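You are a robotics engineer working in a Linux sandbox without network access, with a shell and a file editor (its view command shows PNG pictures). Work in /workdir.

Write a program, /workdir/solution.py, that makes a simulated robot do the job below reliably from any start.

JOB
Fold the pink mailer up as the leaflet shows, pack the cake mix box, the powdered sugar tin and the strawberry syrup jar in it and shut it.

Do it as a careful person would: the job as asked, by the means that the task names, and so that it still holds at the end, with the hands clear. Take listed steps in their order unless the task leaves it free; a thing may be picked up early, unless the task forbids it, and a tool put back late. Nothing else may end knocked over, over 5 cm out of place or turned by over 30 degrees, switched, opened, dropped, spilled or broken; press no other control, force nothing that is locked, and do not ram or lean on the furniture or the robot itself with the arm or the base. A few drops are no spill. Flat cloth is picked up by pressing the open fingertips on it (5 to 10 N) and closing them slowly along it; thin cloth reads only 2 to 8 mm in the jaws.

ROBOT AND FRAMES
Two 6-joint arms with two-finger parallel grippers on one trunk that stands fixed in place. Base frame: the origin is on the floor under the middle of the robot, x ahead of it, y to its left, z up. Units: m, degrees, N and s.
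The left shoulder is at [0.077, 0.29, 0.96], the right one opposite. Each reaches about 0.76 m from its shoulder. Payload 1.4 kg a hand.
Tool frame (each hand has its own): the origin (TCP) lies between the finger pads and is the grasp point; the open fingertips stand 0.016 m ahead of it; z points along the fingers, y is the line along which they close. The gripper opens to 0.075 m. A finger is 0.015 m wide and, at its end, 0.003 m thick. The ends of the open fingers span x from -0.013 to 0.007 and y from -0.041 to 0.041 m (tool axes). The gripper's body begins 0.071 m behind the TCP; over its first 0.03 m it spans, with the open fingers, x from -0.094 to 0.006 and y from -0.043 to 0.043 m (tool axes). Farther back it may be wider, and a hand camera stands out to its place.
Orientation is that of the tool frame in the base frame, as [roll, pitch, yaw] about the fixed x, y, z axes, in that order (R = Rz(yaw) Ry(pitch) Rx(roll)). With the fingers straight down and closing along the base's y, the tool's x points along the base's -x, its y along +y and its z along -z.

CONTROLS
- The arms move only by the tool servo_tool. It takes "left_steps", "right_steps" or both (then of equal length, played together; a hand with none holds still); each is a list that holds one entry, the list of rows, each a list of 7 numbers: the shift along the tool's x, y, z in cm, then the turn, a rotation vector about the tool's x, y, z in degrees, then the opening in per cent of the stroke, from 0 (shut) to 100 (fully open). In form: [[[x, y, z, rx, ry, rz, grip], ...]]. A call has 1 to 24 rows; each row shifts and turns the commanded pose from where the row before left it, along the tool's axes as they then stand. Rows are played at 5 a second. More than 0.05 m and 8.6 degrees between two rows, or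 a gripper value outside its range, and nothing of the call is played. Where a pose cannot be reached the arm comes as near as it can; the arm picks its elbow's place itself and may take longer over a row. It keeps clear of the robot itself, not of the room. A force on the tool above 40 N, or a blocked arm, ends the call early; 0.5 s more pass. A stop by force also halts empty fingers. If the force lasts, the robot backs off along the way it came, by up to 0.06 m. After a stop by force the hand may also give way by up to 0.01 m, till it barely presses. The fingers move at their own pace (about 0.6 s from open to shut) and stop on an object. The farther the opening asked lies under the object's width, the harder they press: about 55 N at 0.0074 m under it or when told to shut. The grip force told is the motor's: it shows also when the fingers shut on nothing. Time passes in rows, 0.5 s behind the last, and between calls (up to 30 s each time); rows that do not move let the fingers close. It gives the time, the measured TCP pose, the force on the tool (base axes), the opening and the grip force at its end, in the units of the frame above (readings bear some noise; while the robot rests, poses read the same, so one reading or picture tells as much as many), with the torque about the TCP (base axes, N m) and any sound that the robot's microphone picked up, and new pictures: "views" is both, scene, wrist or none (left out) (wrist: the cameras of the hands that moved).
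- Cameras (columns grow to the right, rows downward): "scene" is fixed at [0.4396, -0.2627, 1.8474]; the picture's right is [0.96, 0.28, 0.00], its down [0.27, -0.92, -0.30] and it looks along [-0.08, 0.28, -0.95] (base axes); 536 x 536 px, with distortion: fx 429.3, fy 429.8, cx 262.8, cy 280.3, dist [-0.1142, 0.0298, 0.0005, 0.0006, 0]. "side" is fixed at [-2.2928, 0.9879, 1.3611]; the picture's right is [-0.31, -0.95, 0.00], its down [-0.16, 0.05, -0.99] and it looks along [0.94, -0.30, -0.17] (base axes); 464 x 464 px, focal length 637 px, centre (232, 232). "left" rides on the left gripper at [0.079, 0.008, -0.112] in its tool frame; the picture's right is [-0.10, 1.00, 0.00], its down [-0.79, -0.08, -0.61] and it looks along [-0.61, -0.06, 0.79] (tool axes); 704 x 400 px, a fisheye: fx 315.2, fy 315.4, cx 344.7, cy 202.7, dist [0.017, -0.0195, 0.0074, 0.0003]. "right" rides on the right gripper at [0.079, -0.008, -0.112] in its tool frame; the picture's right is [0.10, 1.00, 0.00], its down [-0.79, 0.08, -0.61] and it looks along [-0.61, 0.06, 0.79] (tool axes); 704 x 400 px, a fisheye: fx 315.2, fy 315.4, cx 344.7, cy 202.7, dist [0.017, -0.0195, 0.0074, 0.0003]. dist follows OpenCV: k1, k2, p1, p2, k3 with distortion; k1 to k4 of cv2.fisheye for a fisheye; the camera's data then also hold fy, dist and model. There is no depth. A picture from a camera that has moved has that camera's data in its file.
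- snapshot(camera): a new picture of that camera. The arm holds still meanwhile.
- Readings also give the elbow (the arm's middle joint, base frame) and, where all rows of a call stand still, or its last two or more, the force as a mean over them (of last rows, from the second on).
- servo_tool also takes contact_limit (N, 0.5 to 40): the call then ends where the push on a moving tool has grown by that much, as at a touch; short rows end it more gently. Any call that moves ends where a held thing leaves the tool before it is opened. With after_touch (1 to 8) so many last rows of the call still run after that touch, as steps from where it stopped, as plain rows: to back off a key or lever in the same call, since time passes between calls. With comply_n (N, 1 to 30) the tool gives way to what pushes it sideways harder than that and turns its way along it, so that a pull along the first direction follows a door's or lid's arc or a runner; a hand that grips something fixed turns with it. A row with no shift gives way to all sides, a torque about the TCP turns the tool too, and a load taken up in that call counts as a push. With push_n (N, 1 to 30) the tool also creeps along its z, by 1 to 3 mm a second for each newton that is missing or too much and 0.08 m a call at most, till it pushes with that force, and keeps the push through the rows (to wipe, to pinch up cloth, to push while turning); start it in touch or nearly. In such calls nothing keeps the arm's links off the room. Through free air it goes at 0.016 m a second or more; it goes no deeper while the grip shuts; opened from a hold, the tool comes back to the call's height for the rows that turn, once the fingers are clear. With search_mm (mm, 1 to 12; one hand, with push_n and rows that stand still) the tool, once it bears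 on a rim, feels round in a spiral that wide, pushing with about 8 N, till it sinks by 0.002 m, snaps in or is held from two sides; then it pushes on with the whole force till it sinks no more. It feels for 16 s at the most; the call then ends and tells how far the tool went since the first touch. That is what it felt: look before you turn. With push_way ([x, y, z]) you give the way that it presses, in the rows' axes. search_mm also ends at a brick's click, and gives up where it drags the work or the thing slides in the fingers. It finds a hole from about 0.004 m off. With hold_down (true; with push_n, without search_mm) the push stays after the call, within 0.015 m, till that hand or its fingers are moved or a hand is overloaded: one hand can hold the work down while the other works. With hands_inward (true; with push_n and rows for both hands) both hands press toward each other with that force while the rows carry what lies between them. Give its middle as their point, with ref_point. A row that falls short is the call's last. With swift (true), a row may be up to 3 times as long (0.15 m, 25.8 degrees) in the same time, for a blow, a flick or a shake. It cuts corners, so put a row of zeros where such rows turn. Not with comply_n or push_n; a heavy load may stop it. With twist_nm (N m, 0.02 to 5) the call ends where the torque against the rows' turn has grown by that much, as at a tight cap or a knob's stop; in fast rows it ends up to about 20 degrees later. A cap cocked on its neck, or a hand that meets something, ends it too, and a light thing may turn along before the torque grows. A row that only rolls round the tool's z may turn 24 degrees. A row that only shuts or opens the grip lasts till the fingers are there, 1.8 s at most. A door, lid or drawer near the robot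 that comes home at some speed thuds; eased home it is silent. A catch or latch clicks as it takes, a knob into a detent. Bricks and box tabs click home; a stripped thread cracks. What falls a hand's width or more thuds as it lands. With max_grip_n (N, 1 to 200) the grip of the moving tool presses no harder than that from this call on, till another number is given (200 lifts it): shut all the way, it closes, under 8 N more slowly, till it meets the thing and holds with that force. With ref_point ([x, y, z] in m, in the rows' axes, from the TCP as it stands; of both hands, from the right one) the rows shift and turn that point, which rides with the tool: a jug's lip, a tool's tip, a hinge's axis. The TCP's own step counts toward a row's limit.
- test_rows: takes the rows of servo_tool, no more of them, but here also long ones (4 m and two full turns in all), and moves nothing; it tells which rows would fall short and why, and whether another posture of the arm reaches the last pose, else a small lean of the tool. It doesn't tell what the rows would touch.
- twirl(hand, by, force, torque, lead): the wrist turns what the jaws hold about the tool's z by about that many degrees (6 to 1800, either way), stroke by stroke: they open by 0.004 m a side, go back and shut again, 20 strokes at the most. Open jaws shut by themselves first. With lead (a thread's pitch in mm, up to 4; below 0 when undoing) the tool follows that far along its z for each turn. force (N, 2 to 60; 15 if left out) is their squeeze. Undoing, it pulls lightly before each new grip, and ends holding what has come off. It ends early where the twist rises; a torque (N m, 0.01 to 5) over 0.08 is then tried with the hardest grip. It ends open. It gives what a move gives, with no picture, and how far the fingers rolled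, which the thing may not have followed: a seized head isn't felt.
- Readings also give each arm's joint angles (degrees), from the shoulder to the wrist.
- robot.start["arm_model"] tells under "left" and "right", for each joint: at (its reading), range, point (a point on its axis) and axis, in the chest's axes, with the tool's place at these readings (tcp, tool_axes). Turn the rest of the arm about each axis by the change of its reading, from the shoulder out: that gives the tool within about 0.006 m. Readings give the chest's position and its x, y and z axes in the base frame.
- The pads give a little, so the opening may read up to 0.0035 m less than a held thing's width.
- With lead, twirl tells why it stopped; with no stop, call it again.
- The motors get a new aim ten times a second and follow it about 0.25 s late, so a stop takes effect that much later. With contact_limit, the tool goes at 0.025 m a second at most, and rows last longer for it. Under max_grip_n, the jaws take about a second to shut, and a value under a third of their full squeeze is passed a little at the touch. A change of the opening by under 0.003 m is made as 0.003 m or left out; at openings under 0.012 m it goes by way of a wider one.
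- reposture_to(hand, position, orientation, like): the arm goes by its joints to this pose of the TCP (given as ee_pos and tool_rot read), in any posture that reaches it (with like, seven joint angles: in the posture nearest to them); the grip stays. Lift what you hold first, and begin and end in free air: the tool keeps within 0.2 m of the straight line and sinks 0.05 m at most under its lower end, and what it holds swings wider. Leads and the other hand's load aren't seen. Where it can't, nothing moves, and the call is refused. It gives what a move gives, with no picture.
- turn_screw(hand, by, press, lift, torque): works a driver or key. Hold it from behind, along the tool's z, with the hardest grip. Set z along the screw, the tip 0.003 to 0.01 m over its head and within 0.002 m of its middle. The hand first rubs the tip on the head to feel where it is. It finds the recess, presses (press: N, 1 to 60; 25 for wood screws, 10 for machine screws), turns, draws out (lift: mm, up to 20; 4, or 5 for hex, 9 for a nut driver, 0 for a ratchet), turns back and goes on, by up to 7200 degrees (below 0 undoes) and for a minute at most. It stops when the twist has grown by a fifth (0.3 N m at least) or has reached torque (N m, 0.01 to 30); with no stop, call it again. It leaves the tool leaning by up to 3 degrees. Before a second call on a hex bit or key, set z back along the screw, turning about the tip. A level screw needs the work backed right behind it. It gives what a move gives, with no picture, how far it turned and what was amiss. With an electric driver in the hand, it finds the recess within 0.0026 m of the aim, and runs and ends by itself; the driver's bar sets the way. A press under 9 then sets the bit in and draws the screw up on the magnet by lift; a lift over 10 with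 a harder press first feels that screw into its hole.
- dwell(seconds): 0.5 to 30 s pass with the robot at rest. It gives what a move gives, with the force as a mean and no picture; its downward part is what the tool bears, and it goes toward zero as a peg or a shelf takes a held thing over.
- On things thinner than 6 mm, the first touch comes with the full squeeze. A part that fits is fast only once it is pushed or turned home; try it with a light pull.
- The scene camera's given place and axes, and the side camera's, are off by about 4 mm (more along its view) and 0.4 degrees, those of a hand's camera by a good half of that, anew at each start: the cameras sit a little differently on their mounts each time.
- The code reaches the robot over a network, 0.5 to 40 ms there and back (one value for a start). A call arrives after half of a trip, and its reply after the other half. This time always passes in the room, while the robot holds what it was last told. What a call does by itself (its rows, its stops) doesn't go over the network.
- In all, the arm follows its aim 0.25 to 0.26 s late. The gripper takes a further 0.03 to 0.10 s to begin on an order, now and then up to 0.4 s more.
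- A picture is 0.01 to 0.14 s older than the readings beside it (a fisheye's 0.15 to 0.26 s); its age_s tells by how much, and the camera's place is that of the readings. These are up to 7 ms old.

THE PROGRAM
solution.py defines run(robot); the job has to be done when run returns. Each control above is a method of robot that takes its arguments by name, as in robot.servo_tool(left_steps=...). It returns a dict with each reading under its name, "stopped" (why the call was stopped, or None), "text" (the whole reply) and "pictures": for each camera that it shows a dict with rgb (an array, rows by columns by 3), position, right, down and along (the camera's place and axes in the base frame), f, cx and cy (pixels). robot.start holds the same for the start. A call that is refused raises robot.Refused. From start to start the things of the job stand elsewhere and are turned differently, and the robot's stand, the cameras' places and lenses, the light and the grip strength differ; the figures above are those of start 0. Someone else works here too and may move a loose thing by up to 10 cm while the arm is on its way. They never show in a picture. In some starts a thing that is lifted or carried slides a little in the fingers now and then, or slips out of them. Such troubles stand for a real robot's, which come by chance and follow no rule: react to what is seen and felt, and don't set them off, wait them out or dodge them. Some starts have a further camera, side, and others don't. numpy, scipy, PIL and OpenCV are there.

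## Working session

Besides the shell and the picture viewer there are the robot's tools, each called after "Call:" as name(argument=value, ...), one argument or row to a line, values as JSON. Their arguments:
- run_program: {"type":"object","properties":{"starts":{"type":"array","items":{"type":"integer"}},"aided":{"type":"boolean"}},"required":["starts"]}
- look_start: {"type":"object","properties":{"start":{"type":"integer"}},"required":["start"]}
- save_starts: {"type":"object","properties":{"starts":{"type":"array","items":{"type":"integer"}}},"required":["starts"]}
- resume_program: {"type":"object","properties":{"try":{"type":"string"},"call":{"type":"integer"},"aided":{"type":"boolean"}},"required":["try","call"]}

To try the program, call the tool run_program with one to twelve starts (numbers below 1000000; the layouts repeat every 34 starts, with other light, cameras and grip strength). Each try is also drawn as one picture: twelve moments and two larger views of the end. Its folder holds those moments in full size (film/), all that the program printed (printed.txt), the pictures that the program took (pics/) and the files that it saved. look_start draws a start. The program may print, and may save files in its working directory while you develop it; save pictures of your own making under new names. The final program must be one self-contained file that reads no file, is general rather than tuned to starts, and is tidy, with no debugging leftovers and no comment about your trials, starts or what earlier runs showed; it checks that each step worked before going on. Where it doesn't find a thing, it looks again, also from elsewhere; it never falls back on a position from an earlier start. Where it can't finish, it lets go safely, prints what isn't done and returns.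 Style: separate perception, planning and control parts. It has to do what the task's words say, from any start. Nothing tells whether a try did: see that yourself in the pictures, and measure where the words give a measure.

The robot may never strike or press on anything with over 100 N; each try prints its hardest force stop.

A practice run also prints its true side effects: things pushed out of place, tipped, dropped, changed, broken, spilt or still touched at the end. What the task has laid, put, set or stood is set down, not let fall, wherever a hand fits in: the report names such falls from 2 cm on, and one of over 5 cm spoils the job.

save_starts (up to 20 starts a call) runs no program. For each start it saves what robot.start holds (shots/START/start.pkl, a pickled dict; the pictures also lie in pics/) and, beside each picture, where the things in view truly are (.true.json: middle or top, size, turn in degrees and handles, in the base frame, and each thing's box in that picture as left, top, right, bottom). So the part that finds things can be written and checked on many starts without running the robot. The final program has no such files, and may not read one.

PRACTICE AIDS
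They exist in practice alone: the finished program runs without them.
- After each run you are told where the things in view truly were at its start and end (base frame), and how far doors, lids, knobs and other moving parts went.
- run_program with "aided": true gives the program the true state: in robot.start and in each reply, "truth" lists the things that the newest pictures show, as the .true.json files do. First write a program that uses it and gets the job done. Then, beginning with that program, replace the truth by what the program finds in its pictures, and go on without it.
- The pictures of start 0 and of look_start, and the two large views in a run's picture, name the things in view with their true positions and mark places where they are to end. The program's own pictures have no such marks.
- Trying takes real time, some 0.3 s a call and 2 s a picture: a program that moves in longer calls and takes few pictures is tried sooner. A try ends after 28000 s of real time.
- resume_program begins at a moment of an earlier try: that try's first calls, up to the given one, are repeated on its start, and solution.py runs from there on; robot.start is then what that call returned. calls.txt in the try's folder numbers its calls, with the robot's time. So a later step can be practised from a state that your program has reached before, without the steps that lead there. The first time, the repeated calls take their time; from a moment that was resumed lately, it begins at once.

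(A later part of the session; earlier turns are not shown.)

```bash
cd /workdir; cat src/a_geometry.py src/b_robot.py src/c_mailer.py
```

```text
"""Fold the pink mailer as its leaflet shows, pack the three goods in it and shut it.

Parts: geometry, models of robot and mailer, perception, planning, control, the steps of the job.
Lengths are in millimetres and angles in degrees, except for joint angles (radians).
"""
import re
from dataclasses import dataclass, field, replace
from heapq import heappop, heappush
from itertools import product

import cv2
import numpy as np
from scipy.optimize import least_squares
from scipy.spatial import ConvexHull
from scipy.spatial.distance import cdist
from scipy.spatial.transform import Rotation


class Trouble(Exception):
    """A step could not be done as planned."""


# ---------------------------------------------------------------------------------------------
# Geometry
# ---------------------------------------------------------------------------------------------

def cos(a):
    return np.cos(np.radians(a))


def sin(a):
    return np.sin(np.radians(a))


def wrap(a):
    return (a + 180) % 360 - 180


def rx(a):
    c, s = cos(a), sin(a)
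    return np.array([[1, 0, 0], [0, c, -s], [0, s, c]])


def ry(a):
    c, s = cos(a), sin(a)
    return np.array([[c, 0, s], [0, 1, 0], [-s, 0, c]])


def rz(a):
    c, s = cos(a), sin(a)
    return np.array([[c, -s, 0], [s, c, 0], [0, 0, 1]])


def turn(vector):
    """The rotation matrix of a rotation vector."""
    return cv2.Rodrigues(np.radians(np.asarray(vector, float)))[0]


def turn_vector(R):
    return Rotation.from_matrix(R).as_rotvec(degrees=True)


def frame(R=None, p=(0, 0, 0)):
    T = np.eye(4)
    T[:3, 3] = p
    if R is not None:
        T[:3, :3] = R
    return T


def shift(x=0, y=0, z=0):
    return frame(None, (x, y, z))


def about(R, point):
    """The motion that turns by R about a point."""
    point = np.asarray(point, float)
    return frame(R, point - R @ point)


def inverse(T):
    return frame(T[:3, :3].T, -T[:3, :3].T @ T[:3, 3])


def apply(T, points):
    return np.asarray(points, float) @ T[:3, :3].T + T[:3, 3]


def heading(T):
    return np.degrees(np.arctan2(T[1, 0], T[0, 0]))


def blend(A, B, t):
    R = A[:3, :3] @ turn(turn_vector(A[:3, :3].T @ B[:3, :3]) * t)
    return frame(R, A[:3, 3] * (1 - t) + B[:3, 3] * t)


def apart(A, B):
    """Distance and angle between two poses."""
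    c = (np.trace(A[:3, :3].T @ B[:3, :3]) - 1) / 2
    return np.linalg.norm(A[:3, 3] - B[:3, 3]), np.degrees(np.arccos(np.clip(c, -1, 1)))
# ---------------------------------------------------------------------------------------------
# Model of the robot
# ---------------------------------------------------------------------------------------------

HANDS = ('left', 'right')
OTHER = {'left': 'right', 'right': 'left'}
MOUNT = {'left': np.array([60., 300, 960]), 'right': np.array([60., -300, 960])}
UPPER_ARM, FOREARM, WRIST = 264, np.array([245., 0, 60]), 74
FLANGE_TO_TOOL = np.array([[0, 0, 1.], [0, 1, 0], [-1, 0, 0]])
WRIST_TO_TCP = np.array([44, 0, 166.3])
LOW = np.radians([-148, -88, -88, -88, -88, -118])
HIGH = np.radians([148, 118, 85, 88, 88, 118])
DOWN = np.diag([-1., 1, -1])
OPEN = 75
TABLE = 740
PLATE = np.array(list(product((20, 60, 100, 140), range(-360, 361, 40), [860], [24])))      # balls on the trunk's plate


def links(hand, q):
    """Frames of the shoulder, the elbow, the forearm's end, the two wrist links and the tool."""
    a = np.degrees(q)
    R = rz(a[0])
    shoulder = MOUNT[hand] + 20 * R[:, 0]
    upper = R @ ry(a[1])
    elbow = shoulder + UPPER_ARM * upper[:, 2]
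    fore = upper @ ry(a[2])
    end = elbow + fore @ FOREARM
    pitched = fore @ ry(a[3])
    centre = end + WRIST * pitched[:, 0]
    yawed = pitched @ rz(a[4])
    tool = yawed @ rx(a[5]) @ FLANGE_TO_TOOL
    return [frame(R, shoulder), frame(upper, elbow), frame(fore, end), frame(pitched, end),
            frame(yawed, centre), frame(tool, centre + tool @ WRIST_TO_TCP)]


def forward(hand, q):
    return links(hand, q)[-1]


def joints_for(hand, T):
    """Joint angles for a tool pose, and the room (degrees) that they leave to the limits."""
    R = T[:3, :3]
    centre = T[:3, 3] - R @ WRIST_TO_TCP - MOUNT[hand]
    swing = np.arctan2(centre[1], centre[0])
    W = rz(-np.degrees(swing)) @ R @ FLANGE_TO_TOOL.T
    pitch = np.arctan2(-W[2, 0], W[0, 0])
    x, z = np.hypot(centre[0], centre[1]) - 20 - WRIST * np.cos(pitch), centre[2] + WRIST * np.sin(pitch)
    fore, span = np.linalg.norm(FOREARM), np.hypot(x, z)
    bend = np.arccos(np.clip((span ** 2 - UPPER_ARM ** 2 - fore ** 2) / (2 * UPPER_ARM * fore), -1, 1))
    shoulder = np.arctan2(x, z) - np.arctan2(fore * np.sin(bend), UPPER_ARM + fore * np.cos(bend))
    elbow = bend - np.arctan2(FOREARM[0], FOREARM[2])
    q = np.array([swing, shoulder, elbow, pitch - shoulder - elbow,
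                  np.arcsin(np.clip(W[1, 0], -1, 1)), np.arctan2(-W[1, 2], W[1, 1])])
    return q, min(room_of(q), 7 + (UPPER_ARM + fore - span - 8) * 0.9)


def room_of(q):
    """Degrees to the nearest joint limit, a stretched elbow included."""
    return np.degrees(min((q - LOW).min(), (HIGH - q).min(), q[2] + np.arctan2(FOREARM[0], FOREARM[2]) - 0.2))


def joint_axes(hand, chain):
    """The direction of each joint's axis, and a point on it."""
    axes = np.array([chain[0][:3, 2], chain[0][:3, 1], chain[0][:3, 1], chain[0][:3, 1], chain[3][:3, 2], chain[4][:3, 0]])
    return axes, np.array([MOUNT[hand]] + [chain[i][:3, 3] for i in (0, 1, 2, 4, 4)])


def jacobian(hand, q):
    """Shift (mm) and turn (rad) of the tool for each radian of each joint."""
    chain = links(hand, q)
    axes, points = joint_axes(hand, chain)
    return np.vstack([np.cross(axes, chain[5][:3, 3] - points).T, axes.T])


def weight_torques(hand, q):
    """The torque (N mm) of the arm's own weight on each joint."""
    chain = links(hand, q)
    axes, points = joint_axes(hand, chain)
    centres = np.array([chain[1][:3, 3], chain[2][:3, 3], chain[4][:3, 3], apply(chain[5], (-40, 0, -100))])
    borne = 9.8 * np.array([1.25, .97, .4, .7]) * (np.arange(4) >= np.array([0, 0, 1, 2, 3, 3])[:, None])
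    levers = borne @ centres - borne.sum(1)[:, None] * points
    return levers[:, 0] * axes[:, 1] - levers[:, 1] * axes[:, 0]


def tip(y=0.0):
    """A point between the fingertips, in the tool frame."""
    return np.array([-3, y, 16.])


# Balls that cover an arm: link, centre, radius, and the finger that it rides on. The first ones,
# up to HAND_BALLS, lie within the finer outline of hand_points.
BALLS = np.array(
    [[5, x, s * y, z, r, s] for s in (1, -1)
     for x, y, z, r in [(-4, 4, 4, 8), (-12, 12, -24, 10), (-11, 24, -62, 14), (-93, 22, -61, 13)]] +
    [[5, -59, 45, -95, 14, 0], [5, -59, -45, -95, 14, 0], [5, 92, 0, -122, 16, 0], [5, 36, 0, -115, 13, 0],
     [5, -42, 0, -135, 30, 0], [4, 0, 0, 0, 38, 0], [3, 10, 0, 0, 54, 0], [3, 71, 0, 66, 41, 0],
     [2, -50, 0, -8, 40, 0], [2, -100, 0, -10, 33, 0], [2, -160, 0, -10, 34, 0], [2, -245, 0, -60, 45, 0]], float)
HAND_BALLS = 8
RADII = BALLS[:, 4]


def balls(chain, width):
    F = np.array(chain)[BALLS[:, 0].astype(int)]
    local = BALLS[:, 1:4] + np.outer(BALLS[:, 5], (0, width / 2, 0))
    return np.einsum('kij,kj->ki', F[:, :3, :3], local) + F[:, :3, 3]


def _finger_points():
    points = []
    for z in (16, 8, 0, -9, -18, -28, -38, -48, -58):
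        back = np.interp(-z, [-16, 38, 50], [-9, -57, -90])
        flare = np.interp(-z, [-16, 0, 20, 42, 58], [3, 7, 14, 28, 33])
        points += [(x, y, z) for x in np.linspace(back, 3, int((3 - back) / 12) + 1) for y in (0, flare)]
    return np.array(points)


FINGER = _finger_points()
PALM = np.array([(x, y, z) for x in np.linspace(-94, 5, 9) for y in np.linspace(-1, 1, 9) for z in (-62, -88)])


def hand_points(width):
    """Points on the two fingers and, after them, on the gripper's body, in the tool frame."""
    finger = FINGER + (0, width / 2, 0)
    palm = PALM * (1, 55, 1)
    palm[::2, 1] *= max(1, (width / 2 + 33) / 55)
    return np.vstack([finger, finger * (1, -1, 1), palm])
# ---------------------------------------------------------------------------------------------
# Model of the mailer
# Its frame lies on the table under the middle of the base: x to the right, y toward the lid.
# A side is 1 (right) or -1 (left). A crease's angle is 0 when flat and 90 in the finished box.
# ---------------------------------------------------------------------------------------------

CARD = 3
SIDES = (1, -1)


@dataclass
class Panel:
    parent: object
    crease: tuple       # a point on the crease, in the flat blank
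    outward: float      # heading from the crease to the free edge
    length: float
    outline: list


def _panels():
    def both(half):
        return half + [(-x, y) for x, y in half[::-1]]

    panels = {
        'base': Panel(None, (0, 0), 0, 0, both([(108.2, -66.5), (108.2, 66.5)])),
        'front': Panel('base', (0, -66.5), -90, 73, both([(1, -128.5), (7, -131), (11, -139.2), (105, -139.2), (105, -66.5)])),
        'back': Panel('base', (0, 66.5), 90, 73, both([(105, 66.5), (105, 139.4)])),
        'lid': Panel('back', (0, 139.4), 90, 130, both([(97, 139.4), (97, 269.5)])),
        'flap': Panel('lid', (0, 269.5), 90, 66.5, both([(92, 269.5), (92, 320), (88, 330), (78, 336)]))}
    for s in SIDES:
        for name, parent, crease, length, outline in [
                ('front ear', 'front', (105, -100), 62,
                 [(105, -137.5), (141, -135.5), (167, -121), (167, -74), (164, -70), (105, -70)]),
                ('back ear', 'back', (105, 100), 62,
                 [(105, 70), (164, 70), (167, 74), (167, 121), (141, 135.5), (105, 137.5)]),
                ('outer', 'base', (108.2, 0), 73, [(108.2, -66.8), (181.3, -66.8), (181.3, 66.8), (108.2, 66.8)]),
                ('rim', ('outer', s), (181.3, 0), 6.7, [(181.3, -66.8), (188, -63), (188, 63), (181.3, 66.8)]),
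                ('inner', ('rim', s), (188, 0), 71,
                 [(188, -63), (259, -60), (259, -46), (262, -44), (262, -24), (259, -22),
                  (259, 22), (262, 24), (262, 44), (259, 46), (259, 60), (188, 63)]),
                ('wing', 'lid', (97, 218), 64,
                 [(97, 141), (117, 149), (133, 159.5), (146, 174), (161, 197), (161, 240), (97, 262)])]:
            panels[name, s] = Panel(parent, (s * crease[0], crease[1]), 90 - 90 * s, length,
                                    [(s * x, y) for x, y in outline[::s]])
    return panels


PANELS = _panels()
NAMES = list(PANELS)


def edge_lines(outline, count=12):
    """Lines (a, b, c) round an outline's hull; a x + b y + c is how far a point lies outside of each."""
    lines = ConvexHull(outline).equations
    return np.resize(lines, (count, 3))


def outside(points, edges):
    """How far points lie outside of an outline that is given by its lines."""
    return (points[..., :2] @ edges[:, :2].T + edges[:, 2]).max(-1)


EDGES = np.array([edge_lines(p.outline) for p in PANELS.values()])


@dataclass
class Mailer:
    pose: np.ndarray
    angles: dict = field(default_factory=dict)

    def angle(self, name):
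        return self.angles.get(name, 0.0)

    def bent(self, angles):
        return Mailer(self.pose, {**self.angles, **angles})

    def frames(self):
        """For each panel, the motion from its place in the flat blank to its place in the room."""
        frames = {}
        for name, p in PANELS.items():
            frames[name] = frames.get(p.parent, self.pose)
            if self.angle(name):
                axis = np.array([sin(p.outward), -cos(p.outward), 0])
                frames[name] = frames[name] @ about(turn(axis * self.angle(name)), (*p.crease, CARD / 2))
        return frames

    def crease(self, name):
        """A frame under a crease, fixed to the parent panel: x along it, the flat panel toward -y."""
        p = PANELS[name]
        return self.frames()[p.parent] @ frame(rz(p.outward + 90), (*p.crease, 0))


class Block:
    """An upright box or cylinder; its frame lies in the middle of its foot."""

    def __init__(self, name, pose, size, round_=False):
        self.name, self.pose, self.size, self.round = name, pose, np.array(size, float), round_
        turns = np.arange(0, 360, 30)
        self.outline = self.size[:2] / 2 * (np.c_[cos(turns), sin(turns)] if round_ else [(1, 1), (-1, 1), (-1, -1), (1, -1)])
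        self.edges = edge_lines(self.outline)

    def at(self, pose):
        return Block(self.name, pose, self.size, self.round)

    def corners(self):
        return apply(self.pose, [(x, y, z) for z in (0, self.size[2]) for x, y in self.outline])

    def ring(self, height):
        """Points round the outline at a height, and their outward normals."""
        if self.round:
            turns = np.arange(0, 360, 12)
            normals = np.c_[cos(turns), sin(turns), 0 * turns]
            return normals * self.size / 2 + (0, 0, height), normals
        points = np.vstack([np.linspace(a, b, int(np.sqrt(np.linalg.norm(b - a))) + 2)[1:-1]
                            for a, b in zip(self.outline, np.roll(self.outline, -1, 0))])
        normals = np.trunc(points / self.size[:2] * 2.001)
        return np.c_[points, np.full(len(points), height)], np.c_[normals, np.zeros(len(points))]


BOARD = Block('board', shift(560, -200, TABLE), (260, 160, 12))
GOODS = [Block('cake', np.eye(4), (54, 105, 28)), Block('tin', np.eye(4), (55, 55, 28), True), Block('jar', np.eye(4), (45, 45, 43), True)]
LEAFLET = Block('leaflet', frame(rz(-70), (750, 350, TABLE)), (424, 170, 265))
SHEET = frame(rx(60), (0, -85, 0))      # the leaflet's face, in its frame
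LID_FOOT = 33       # the height at which the jar's lid begins
```

```bash
cd /workdir; cat src/d_perception.py
```

```text
# ---------------------------------------------------------------------------------------------
# Perception: pictures
# ---------------------------------------------------------------------------------------------

def ramp(value, low, high):
    return np.clip((value - low) / (high - low), 0, 1)


def unit(vectors):
    return vectors / (np.linalg.norm(vectors, axis=-1, keepdims=True) + 1e-9)


def read_map(image, pixels):
    """An image's values at pixels (any shape); 0 outside of it."""
    flat = np.resize(pixels.astype(np.float32), (-(-pixels[..., 0].size // 1000), 1000, 2))
    values = cv2.remap(image, flat, None, cv2.INTER_LINEAR).reshape(-1, *image.shape[2:])
    return values[:pixels[..., 0].size].reshape(*pixels.shape[:-1], *image.shape[2:])


def find_grey(tints, start=None):
    """The tint (log of red and of blue over green) of the grey table and walls."""
    if start is None:
        magenta = tints @ (1, 0.8)
        start = np.median(tints[magenta < np.percentile(magenta, 40)], axis=0)
    for _ in range(3):
        near = np.linalg.norm(tints - start, axis=1) < 0.06
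        if near.mean() > 0.03:
            start = np.median(tints[near], axis=0)
    return start


TINTS = {'white': (0, 0, .07), 'blue': (-.22, .16, .1), 'cream': (.06, -.17, .07), 'wood': (.23, -.47, .13),
         'gold': (.19, -.8, .13), 'red': (1.1, -.1, .38)}        # against the table's grey, and how widely they vary


class View:
    """A picture from a hand's camera, with the arm's readings and the maps that are made from it."""

    def __init__(self, picture, arm, other, grey=None):
        self.arm, self.q, self.width = arm, arm.q - arm.slack, arm.width
        u, _, vt = np.linalg.svd(np.array([picture[axis] for axis in ('right', 'down', 'along')]).T)
        self.mount = inverse(forward(arm.hand, arm.q)) @ frame(u @ vt, 1000 * np.array(picture['position']))
        self.focal, self.centre = np.array([picture['f'], picture['fy']]), np.array([picture['cx'], picture['cy']])
        self.lens = np.r_[np.array(picture['dist'])[::-1], 1]
        rgb = cv2.GaussianBlur(picture['rgb'].astype(np.float32), (0, 0), 0.8) + 2
        self.free = self._unhidden(rgb.shape[:2], other)
        level = np.percentile(rgb[self.free > 0].max(-1), 80)
        bright = rgb[::3, ::3][(self.free[::3, ::3] > 0) & (rgb[::3, ::3, 1] > 0.4 * level)]
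        self.grey = find_grey(np.log(bright[:, ::2] / bright[:, 1:2]), grey)
        self.rgb = rgb / (level * np.exp([self.grey[0], 0, self.grey[1]])).astype(np.float32)
        red, green, blue = self.rgb.transpose(2, 0, 1)
        magenta = np.maximum(red - green + 0.8 * (blue - green), 0)
        self.pink = ramp(magenta / (red + 0.15), 0.07, 0.19) * ramp(blue / green, 0.92, 1.0) * ramp(red / green, 3.2, 2.4)
        self.contrast = magenta / np.maximum(cv2.dilate(magenta, np.ones((9, 9))), 0.08)

    def _unhidden(self, shape, other):
        """1 where the picture shows the room, 0 where the lens ends or the robot is in the way."""
        free = np.zeros(shape, np.uint8)
        cv2.circle(free, (shape[1] // 2, shape[0] // 2), shape[1] // 2 - 12, 1, -1)
        camera = inverse(self.camera())
        for arm in (self.arm, other):
            points = hand_points(arm.width)
            for part in np.split(points, [len(FINGER), 2 * len(FINGER)]) + [arm.load]:
                local = apply(camera @ arm.pose(), part)
                if len(part) and local[:, 2].min() > 0:
                    hull = cv2.convexHull(self.project(local).astype(np.int32))
                    cv2.fillConvexPoly(free, hull, 0)
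                    cv2.polylines(free, [hull], True, 0, 24)
        body = balls(links(other.hand, other.q + other.offsets), other.width) + other.base_error
        local = apply(camera, np.vstack([body, PLATE[:, :3]]))
        for centre, far, radius in zip(self.project(local), np.linalg.norm(local, axis=1), np.r_[RADII, PLATE[:, 3]]):
            cv2.circle(free, tuple(centre.astype(int).tolist()), int(self.focal[0] * (radius + 6) / far), 0, -1)
        return free.astype(np.float32)

    def camera(self, errors=None):
        errors = self.arm.errors if errors is None else errors
        return self.arm.pose_at(self.q, errors) @ self.mount @ frame(turn(errors[12:]), errors[9:12])

    def project(self, local):
        """Pixels of points that are given in the camera's frame."""
        radius = np.hypot(local[..., 0], local[..., 1]) + 1e-9
        angle = np.arctan2(radius, local[..., 2])
        bent = angle * np.polyval(self.lens, np.minimum(angle, 1.3) ** 2)
        return local[..., :2] * (bent / radius)[..., None] * self.focal + self.centre

    def pixels(self, points):
        return self.project(apply(inverse(self.camera()), points))

    def colour(self, name):
        """How well each pixel fits a colour."""
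        if name == 'pink':
            return self.pink * self.free
        red, blue, spread = TINTS[name]
        off = np.log(self.rgb[..., ::2] / self.rgb[..., 1:2]) - np.float32([red, blue])
        return np.exp(-0.5 * (off ** 2).sum(-1) / spread ** 2) * self.free


# ---------------------------------------------------------------------------------------------
# Perception: the mailer and the arms' errors
# ---------------------------------------------------------------------------------------------

def _rim(spacing=6):
    """Points along the panels' outlines: panel, place, direction, and whether the card is cut there."""
    rows = []
    for k, (name, panel) in enumerate(PANELS.items()):
        joined = [np.float32(p.outline) for n, p in PANELS.items() if p.parent == name or n == panel.parent]
        corners = np.array(panel.outline, float)
        corners = corners if cv2.contourArea(np.float32(corners), True) > 0 else corners[::-1]
        for a, b in zip(corners, np.roll(corners, -1, 0)):
            count, along = int(np.linalg.norm(b - a) / spacing - 0.4), unit(b - a)
            for point in np.linspace(a, b, count + 2)[1:-1]:
                beyond = tuple(point + (along[1], -along[0]))
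                rows.append((k, *point, *along, all(cv2.pointPolygonTest(o, beyond, False) < 0 for o in joined)))
    rows = np.array(rows)
    return (rows[:, 0].astype(int), np.c_[rows[:, 1:3], np.full(len(rows), CARD / 2)],
            np.c_[rows[:, 3:5], np.zeros(len(rows))], rows[:, 5] > 0)


RIM_PANEL, RIM_POINT, RIM_ALONG, RIM_CUT = _rim()
SLABS = np.array([np.vstack([np.insert(lines, 2, 0, axis=1), (0, 0, -1, 0), (0, 0, 1, -CARD)]) for lines in EDGES])


def cast(frames, eye, points):
    """How far the rays from the eye through the points go till they meet each panel; inf where they miss it."""
    normals = SLABS[..., :3] @ frames[:, :3, :3].transpose(0, 2, 1)
    height = np.einsum('kpi,ki->kp', normals, eye - frames[:, :3, 3]) + SLABS[..., 3]
    slope = normals @ unit(points - eye).T + 1e-12
    far = -height[..., None] / slope
    enter, leave = np.where(slope < 0, far, 0).max(1), np.where(slope > 0, far, np.inf).min(1)
    return np.where(enter < leave, enter, np.inf)


class Outline:
    """The points of the mailer's rim where a view should show pink end: at a step to some other colour,
    or at the thin grey band of a cut edge in front of more pink."""

    def __init__(self, view, mailer, camera, panels=None):
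        frames, eye = np.array(list(mailer.frames().values())), camera[:3, 3]
        points = np.einsum('kij,kj->ki', frames[RIM_PANEL, :3, :3], RIM_POINT) + frames[RIM_PANEL, :3, 3]
        seen = read_map(view.free, view.project(apply(inverse(camera), points))) > 0.99
        index = np.flatnonzero(seen & (True if panels is None else np.isin(RIM_PANEL, panels)))
        points, panel, R = points[index], RIM_PANEL[index], frames[RIM_PANEL[index], :3, :3]
        along, up, ray = np.einsum('kij,kj->ki', R, RIM_ALONG[index]), R[:, :, 2], unit(points - eye)
        out, across, far = np.cross(along, up), np.cross(along, ray), np.linalg.norm(points - eye, axis=1)
        steep = np.linalg.norm(across, axis=1) > 0.3
        across = unit(across) * np.sign((across * out).sum(1))[:, None]
        pixel, half = far / view.focal[0], np.abs((up * across).sum(1)) * CARD / 2
        aside = across * (half + 3.5 * pixel)[:, None]
        middle, inside, beyond = np.split(cast(frames, eye, np.vstack([points, points - aside, points + aside])), 3, axis=1)
        middle[panel, np.arange(len(panel))] = np.inf
        backed, cut = np.isfinite(beyond.min(0)), RIM_CUT[index] & ((out * ray).sum(1) < 0)
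        usable = (steep & (middle.min(0) > far - 5) & np.isfinite(inside.min(0)) & (far > 50) &
                  (~backed | (cut & (half > 0.8 * pixel) & (beyond.min(0) > far - 5))))
        band = backed & (half < 3 * pixel)
        points = points + across * (half * np.where(band, 0, np.where(cut, -1, 1)))[:, None]
        self.view, self.panel, self.band = view, panel[usable], band[usable]
        self.pixel, self.half = pixel[usable], (half / pixel)[usable]
        self.local = np.einsum('kji,kj->ki', R, points - frames[panel, :3, 3])[usable]
        self.at = self.pixels(mailer, camera)
        tangent = unit(view.project(apply(inverse(camera), (points + along)[usable])) - self.at)[:, ::-1] * (1, -1)
        outward = view.project(apply(inverse(camera), (points + across)[usable])) - self.at
        self.normal = tangent * np.sign((tangent * outward).sum(1))[:, None]

    def pixels(self, mailer, camera):
        frames = (inverse(camera) @ np.array(list(mailer.frames().values())))[self.panel]
        return self.view.project(np.einsum('kij,kj->ki', frames[:, :3, :3], self.local) + frames[:, :3, 3])

    def responses(self, reach):
        """For each point and each whole offset along its normal, how much the picture there looks as it should."""
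        line = self.at[:, None] + self.normal[:, None] * np.arange(-reach, reach + 1)[:, None]

        def beside(image, offset):
            return read_map(image, line + (self.normal * np.reshape(offset, (-1, 1)))[:, None])

        view, wide = self.view, self.half + 2.5
        step = (beside(view.contrast, -2) - beside(view.contrast, 2)) * (1 - 0.9 * beside(view.pink, 3.5))
        band = 1.4 * (np.minimum(beside(view.contrast, -wide), beside(view.contrast, wide)) - beside(view.contrast, 0))
        return np.where(self.band[:, None], band, step) * ramp(beside(view.pink, -wide - 1), 0, 0.6) * beside(view.free, 2)

    def candidates(self, reach, count=4):
        """Offsets of the strongest edges along each normal, and their strengths."""
        r = self.responses(reach)
        before, here, after = r[:, :-2], r[:, 1:-1], r[:, 2:]
        peaks = np.where((here >= before) & (here > after) & (here > 0.22), np.minimum(here / 0.6, 1), 0)
        offsets = np.arange(1 - reach, reach) + np.clip(0.5 * (after - before) / (2 * here - before - after + 1e-6), -.5, .5)
        best = np.argsort(-peaks * (1 - 0.3 * np.abs(offsets) / reach), axis=1)[:, :count]
        return np.take_along_axis(offsets, best, 1), np.take_along_axis(peaks, best, 1)

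    def found(self):
        """For each point, whether its edge shows within a few pixels."""
        return self.responses(3).max(1) > 0.22 if len(self.at) else np.zeros(0, bool)


def match_edges(slopes, offsets, strengths, noise, cov, prior, starts):
    """The change of state that best lays points onto their candidate edges, and the information that these
    give. `prior` is the change that is expected beforehand, `cov` its covariance."""
    kinship, stray = 6, 0.15        # so many neighbouring points tell as much as a single one would
    firm, spread = np.linalg.inv(cov), np.sqrt(np.einsum('ij,ij->i', slopes @ cov, slopes))
    results = []
    for change, widest in starts:
        for scale in widest * np.array([1, .7, .5, .35, .25, .17, .11, .07, .04, 0, 0]):
            window = np.hypot(scale * spread, 1.6 * noise)
            likely = strengths * np.exp(-0.5 * ((offsets - (slopes @ change)[:, None]) / window[:, None]) ** 2)
            total = likely.sum(1)
            weight = total / (total + stray) / (noise ** 2 + (0.3 * scale * spread) ** 2) / kinship
            information = slopes.T @ (slopes * weight[:, None])
            change = np.linalg.solve(firm + information, firm @ prior + slopes.T @ (weight * (likely * offsets).sum(1) / (total + 1e-12)))
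        worth = np.log1p(total / stray).sum() / kinship - 0.5 * (change - prior) @ firm @ (change - prior)
        results.append((worth, change, information))
    return max(results, key=lambda r: r[0])[1:]


def climb(scores, places, spreads, random, kept=40):
    """The place with the highest score: the best ones of `places` each wander uphill, in ever shorter steps."""
    places = places[np.argsort(-scores(places))[:kept]]
    for spread in spreads:
        tried = places[:, None] + random.normal(0, 1, (len(places), 20, 3)) * spread * (np.arange(20) > 0)[:, None]
        values = scores(tried.reshape(-1, 3)).reshape(-1, 20)
        places = tried[np.arange(len(tried)), values.argmax(1)]
    return places[values.max(1).argmax()]


def family(name):
    """Indices of a panel and of all that hang on it."""
    return [NAMES.index(name)] + [k for child, p in PANELS.items() if p.parent == name for k in family(child)]


ARM_DOUBT = np.r_[np.radians([3.5] * 6), [15] * 3, [1.8] * 3, [.25] * 3]
ARM_DRIFT = np.r_[np.radians([.03, .05, .05, .08, .08, .08]), [.15] * 3, [.02] * 3, [.005] * 3]


class Tracker:
    """Keeps the mailer's place, its creases' angles and the errors of both arms in one estimate with a
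    covariance, and corrects it by the edges that the hands' cameras show."""

    ERRORS = {hand: slice(len(NAMES) + 2 + 15 * k, len(NAMES) + 17 + 15 * k) for k, hand in enumerate(HANDS)}
    NUDGE = np.r_[.1, .1, .02, [.1] * (len(NAMES) - 1), ARM_DOUBT / 200, ARM_DOUBT / 200]

    def __init__(self):
        self.state = np.r_[350, 0, -90, np.zeros(len(NAMES) + 29)]
        self.cov = np.diag(np.r_[20, 20, 4, [.3] * (len(NAMES) - 1), ARM_DOUBT, ARM_DOUBT] ** 2)
        self.random = np.random.default_rng(0)

    def mailer(self, state=None):
        state = self.state if state is None else state
        return Mailer(frame(rz(state[2]), (*state[:2], TABLE)), dict(zip(NAMES[1:], state[3:])))

    def camera(self, view, state=None):
        return view.camera((self.state if state is None else state)[self.ERRORS[view.arm.hand]])

    def outline(self, view, panels=None, state=None):
        return Outline(view, self.mailer(state), self.camera(view, state), panels)

    def shaken(self, shift_by, turn_by, bend_by=0.0, pose=None):
        """Allows for the mailer having been pushed, to about `pose` if that is given."""
        if pose is not None:
            self.state[:3] = *pose[:2, 3], heading(pose)
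        doubt = np.r_[shift_by, shift_by, turn_by, [bend_by] * (len(NAMES) - 1)]
        self.cov[np.diag_indices(len(doubt))] += doubt ** 2

    def bent(self, name, angle, doubt):
        """Forgets what was known of a crease, and expects it at this angle."""
        k = 2 + NAMES.index(name)
        self.cov[k] = self.cov[:, k] = 0
        self.state[k], self.cov[k, k] = angle, doubt ** 2

    def fit(self, views, guess, prior, cov):
        """The state and covariance that the views lead to from a prior, searched from `guess`."""
        state, information = guess.copy(), 0
        for widest, tries, reach in ((1, 8, 50), (0.5, 3, 25), (0.15, 0, 10), (0.03, 0, 6)):
            outlines = [o for o in (self.outline(view, None, state) for view in views) if len(o.at)]
            if not outlines:
                break
            nudged = [(s, self.mailer(s)) for s in state + np.diag(self.NUDGE)]
            slopes = np.hstack([[((o.pixels(mailer, self.camera(o.view, s)) - o.at) * o.normal).sum(1) for s, mailer in nudged]
                                for o in outlines]).T / self.NUDGE
            offsets, strengths = map(np.vstack, zip(*[o.candidates(reach) for o in outlines]))
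            noise = np.hypot(0.7, 0.5 / np.concatenate([o.pixel for o in outlines]))
            starts = [(0 * state, widest), (0 * state, widest / 3)]
            starts += [(widest * change, widest / 2) for change in self.random.multivariate_normal(0 * state, cov, tries)]
            change, information = match_edges(slopes, offsets, strengths, noise, cov, prior - state, starts)
            state += change
        cov = np.linalg.inv(np.linalg.inv(cov) + information)
        return state, (cov + cov.T) / 2

    def correct(self, views, loose=(), reach=130, spin=35):
        """Takes in what the views show, and tells whether the mailer was made out in them. The `loose`
        creases may stand at any angle; if need be, the mailer is sought up to `reach` and `spin` away."""
        for view in views:
            k = np.arange(len(self.cov))[self.ERRORS[view.arm.hand]]
            self.cov[k, k] += ARM_DRIFT ** 2
        results = []
        for attempt in range(7):
            prior, cov = self.state.copy(), self.cov.copy()
            guess = self.random.multivariate_normal(prior, cov * (attempt > 0))
            if attempt % 2:
                guess = prior = self.search(views[attempt // 2:][:1] or views, reach, spin)
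                cov[:3, :3] += np.diag([25, 25, 6]) ** 2
            state, after = self.fit(views, guess, prior, cov)
            for name in loose:
                k, angle = 2 + NAMES.index(name), self.scan(views, name, state)
                if abs(angle - state[k]) > 5:
                    state[k] = prior[k] = angle
                    state, after = self.fit(views, state, prior, cov)
            found, due = np.transpose([self.support([view], None, state) for view in views])
            results.append(((found - 0.55 * due).sum() - 10 * (attempt % 2), ((found + 8) / (due + 8)).min(), found.sum(), state, after))
            _, share, count, state, after = max(results, key=lambda r: r[0])
            if count > 40 and share > (0.85 if attempt < 2 else 0.75):
                break
        if count > 30 and share > 0.62:
            self.state, self.cov = state, after
            return True
        return False

    def support(self, views, panels=None, state=None):
        """How many points of these panels' rims show where they should, and how many should."""
        found = np.concatenate([self.outline(view, panels, state).found() for view in views])
        return found.sum(), len(found)

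    def scan(self, views, name, state):
        """The angle of a crease at which most of its panels' edges show, all else being as in `state`."""
        k, panels, angles = 2 + NAMES.index(name), family(name), np.arange(-80, 181, 3.)
        scores = []
        for angle in angles:
            found, due = self.support(views, panels, np.r_[state[:k], angle, state[k + 1:]])
            scores.append(found - 0.4 * due - 0.03 * abs(angle - self.state[k]))
        return angles[np.argmax(scores)]

    def search(self, views, reach, spin):
        """The state in which the mailer best covers what is pink, up to `reach` and `spin` from where it was."""
        mailer = self.mailer()
        frames = np.array(list(mailer.frames().values()))
        grid = np.array(list(product(range(-300, 301, 24), range(-180, 381, 24), [0])), float)
        card = np.vstack([apply(F, grid[outside(grid, lines) < -4]) for F, lines in zip(frames, EDGES)])
        table = apply(mailer.pose, grid)
        table = table[cdist(table, card).min(1) < 60]
        marks = []
        for view in views:
            bare = np.isinf(cast(frames, self.camera(view)[:3, 3], table).min(0))
            signs = np.r_[np.ones(len(card)), -np.ones(bare.sum()) * 0.7]
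            marks.append((apply(inverse(mailer.pose), np.vstack([card, table[bare]])), signs,
                          cv2.blur((2 * view.pink - 1) * view.free, (7, 7))))

        def scores(places):
            total = 0
            for view, (points, signs, image) in zip(views, marks):
                T = inverse(self.camera(view)) @ np.array([frame(rz(a), (x, y, TABLE)) for x, y, a in places])
                total = total + read_map(image, view.project(points @ T[:, :3, :3].transpose(0, 2, 1) + T[:, None, :3, 3])) @ signs
            return total

        places = self.state[:3] + self.random.uniform(-1, 1, (int(8 * reach + 25 * spin), 3)) * (reach, reach, spin)
        return np.r_[climb(scores, places, np.outer((25, 15, 8, 4), (1, 1, 0.3)), self.random), self.state[3:]]


# ---------------------------------------------------------------------------------------------
# Perception: the goods, their board and the leaflet
# ---------------------------------------------------------------------------------------------

def marks_of(block):
    """What a thing looks like: (colour, weight, points, their normals), in its own frame."""
    x, y, height = block.size
    top = np.array(list(product(np.linspace(-.4, .4, 5) * x, np.linspace(-.4, .4, 7) * y, [height])))
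    top = top[outside(top, block.edges) < -4]
    rim, normals = block.ring(height)
    around, up = rim + 8 * normals, np.array([[0, 0, 1.]])

    def sides(*heights):
        return np.vstack([block.ring(z)[0] for z in heights]), np.vstack([normals] * len(heights))

    def printed(xs, ys):
        return apply(SHEET, list(product(xs, ys, [0]))), SHEET[None, :3, 2]

    return {'leaflet': [('pink', 1.3, *printed(np.add.outer((-135, 0, 135), (-35, 0, 35)).ravel(), (42, 68))),
                        ('pink', 1, *printed((-135, 0, 135), (135, 155, 230))),
                        ('pink', -1.5, *printed((-290, -250, -205, -68, 68, 205, 250, 290), (40, 70, 145, 230))),
                        ('pink', -1.5, *printed(range(-180, 181, 45), (-45, -15, 8, 103)))],
            'board': [('wood', 1.4, top, up), ('wood', 1, rim - 8 * normals, up), ('wood', -1.2, around, up)],
            'tin': [('white', 0.5, top, up), ('white', -0.5, around, up), ('blue', 2, *sides(6, 14, 22))],
            'jar': [('gold', 1, top, up), ('gold', -0.5, around, up), ('red', 2, *sides(5, 15, 25))],
            'cake': [('cream', 1, top[top[:, 0] < 12], up), ('red', 0.6, top[top[:, 0] > 12], up),
                     ('cream', -0.5, around, up), ('red', 0.8, *sides(6, 22))]}[block.name]


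def poses_of(places, z):
    return np.array([frame(rz(a), (x, y, z)) for x, y, a in places])


def place_of(pose):
    return np.r_[pose[:2, 3], heading(pose)]


def seen_from(view, poses, points):
    """Points that ride with each of the poses, in a camera's frame."""
    T = inverse(view.camera()) @ poses
    return points @ T[:, :3, :3].transpose(0, 2, 1) + T[:, None, :3, 3]


def find_block(block, views, reach, spin, random):
    """Seeks a thing by its colours round where it was, and then lays its edges onto those in the pictures.
    Gives the thing, and how well the best view shows it there (about 1 if in full)."""
    z, marks = block.pose[2, 3], marks_of(block)
    maps = [{name: cv2.blur(view.colour(name), (3, 3)) for name in {m[0] for m in marks}} for view in views]

    def likeness(places):
        poses, scores = poses_of(places, z), np.zeros((len(views), len(places)))
        for k, view in enumerate(views):
            for name, weight, points, normals in marks:
                local = seen_from(view, poses, points)
                facing = ((seen_from(view, poses, points + normals) - local) * unit(local)).sum(-1) < -0.15
                scores[k] += weight * (read_map(maps[k][name], view.project(local)) * facing).mean(1) / 1.5
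        return scores

    scale = np.array([1, 1, 0 if block.round else 1])
    count = int(np.clip(300 + 60 * reach ** 2 / block.size[0] ** 2 * (1 if block.round else 1 + spin / 30), 0, 6000))
    places = place_of(block.pose) + random.uniform(-1, 1, (count, 3)) * (reach, reach, spin) * scale
    place = climb(lambda p: likeness(p).sum(0), places, np.outer((.3, .12, .05), (block.size[0], block.size[0], 60) * scale), random, 12)
    quality = likeness([place])[:, 0]
    pose = poses_of([place], z)[0]
    sharp = [(view, np.log(view.rgb + 0.08), *edge_pairs(block, view, pose)) for view, q in zip(views, quality) if q > 0.5 * quality.max() and block.name != 'leaflet']

    def sharpness(places):
        poses, total = poses_of(places, z), 0
        for view, image, one, other in sharp:
            a, b = (view.project(seen_from(view, poses, points)) for points in (one, other))
            step = np.linalg.norm(read_map(image, a) - read_map(image, b), axis=-1)
            total = total + (step / (step + 0.5) * read_map(view.free, a) * read_map(view.free, b)).mean(1)
        return total + 0.3 * likeness(places).sum(0)

    if sharp:
        places = place + random.normal(0, 2.5, (150, 3)) * scale
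        place = climb(sharpness, places, np.outer((1, .5, .25), scale), random, 4)
    return block.at(poses_of([place], z)[0]), quality.max()


def edge_pairs(block, view, pose):
    """Pairs of points that a view shows on the two sides of a thing's edges."""
    eye = apply(inverse(pose), view.camera()[:3, 3])
    pairs = []
    for height in [block.size[2], 0] + [LID_FOOT] * (block.name == 'jar'):
        points, normals = block.ring(height)
        rays = points - eye
        across = unit(np.cross(np.cross(normals, (0, 0, 1)), rays)) * 1.3 * np.linalg.norm(rays, axis=1)[:, None] / view.focal[0]
        shown = ((normals * unit(rays)).sum(1) < -0.1) | (height == block.size[2])
        pairs.append(np.array([points + across, points - across])[:, shown])
    return np.concatenate(pairs, axis=1)
```

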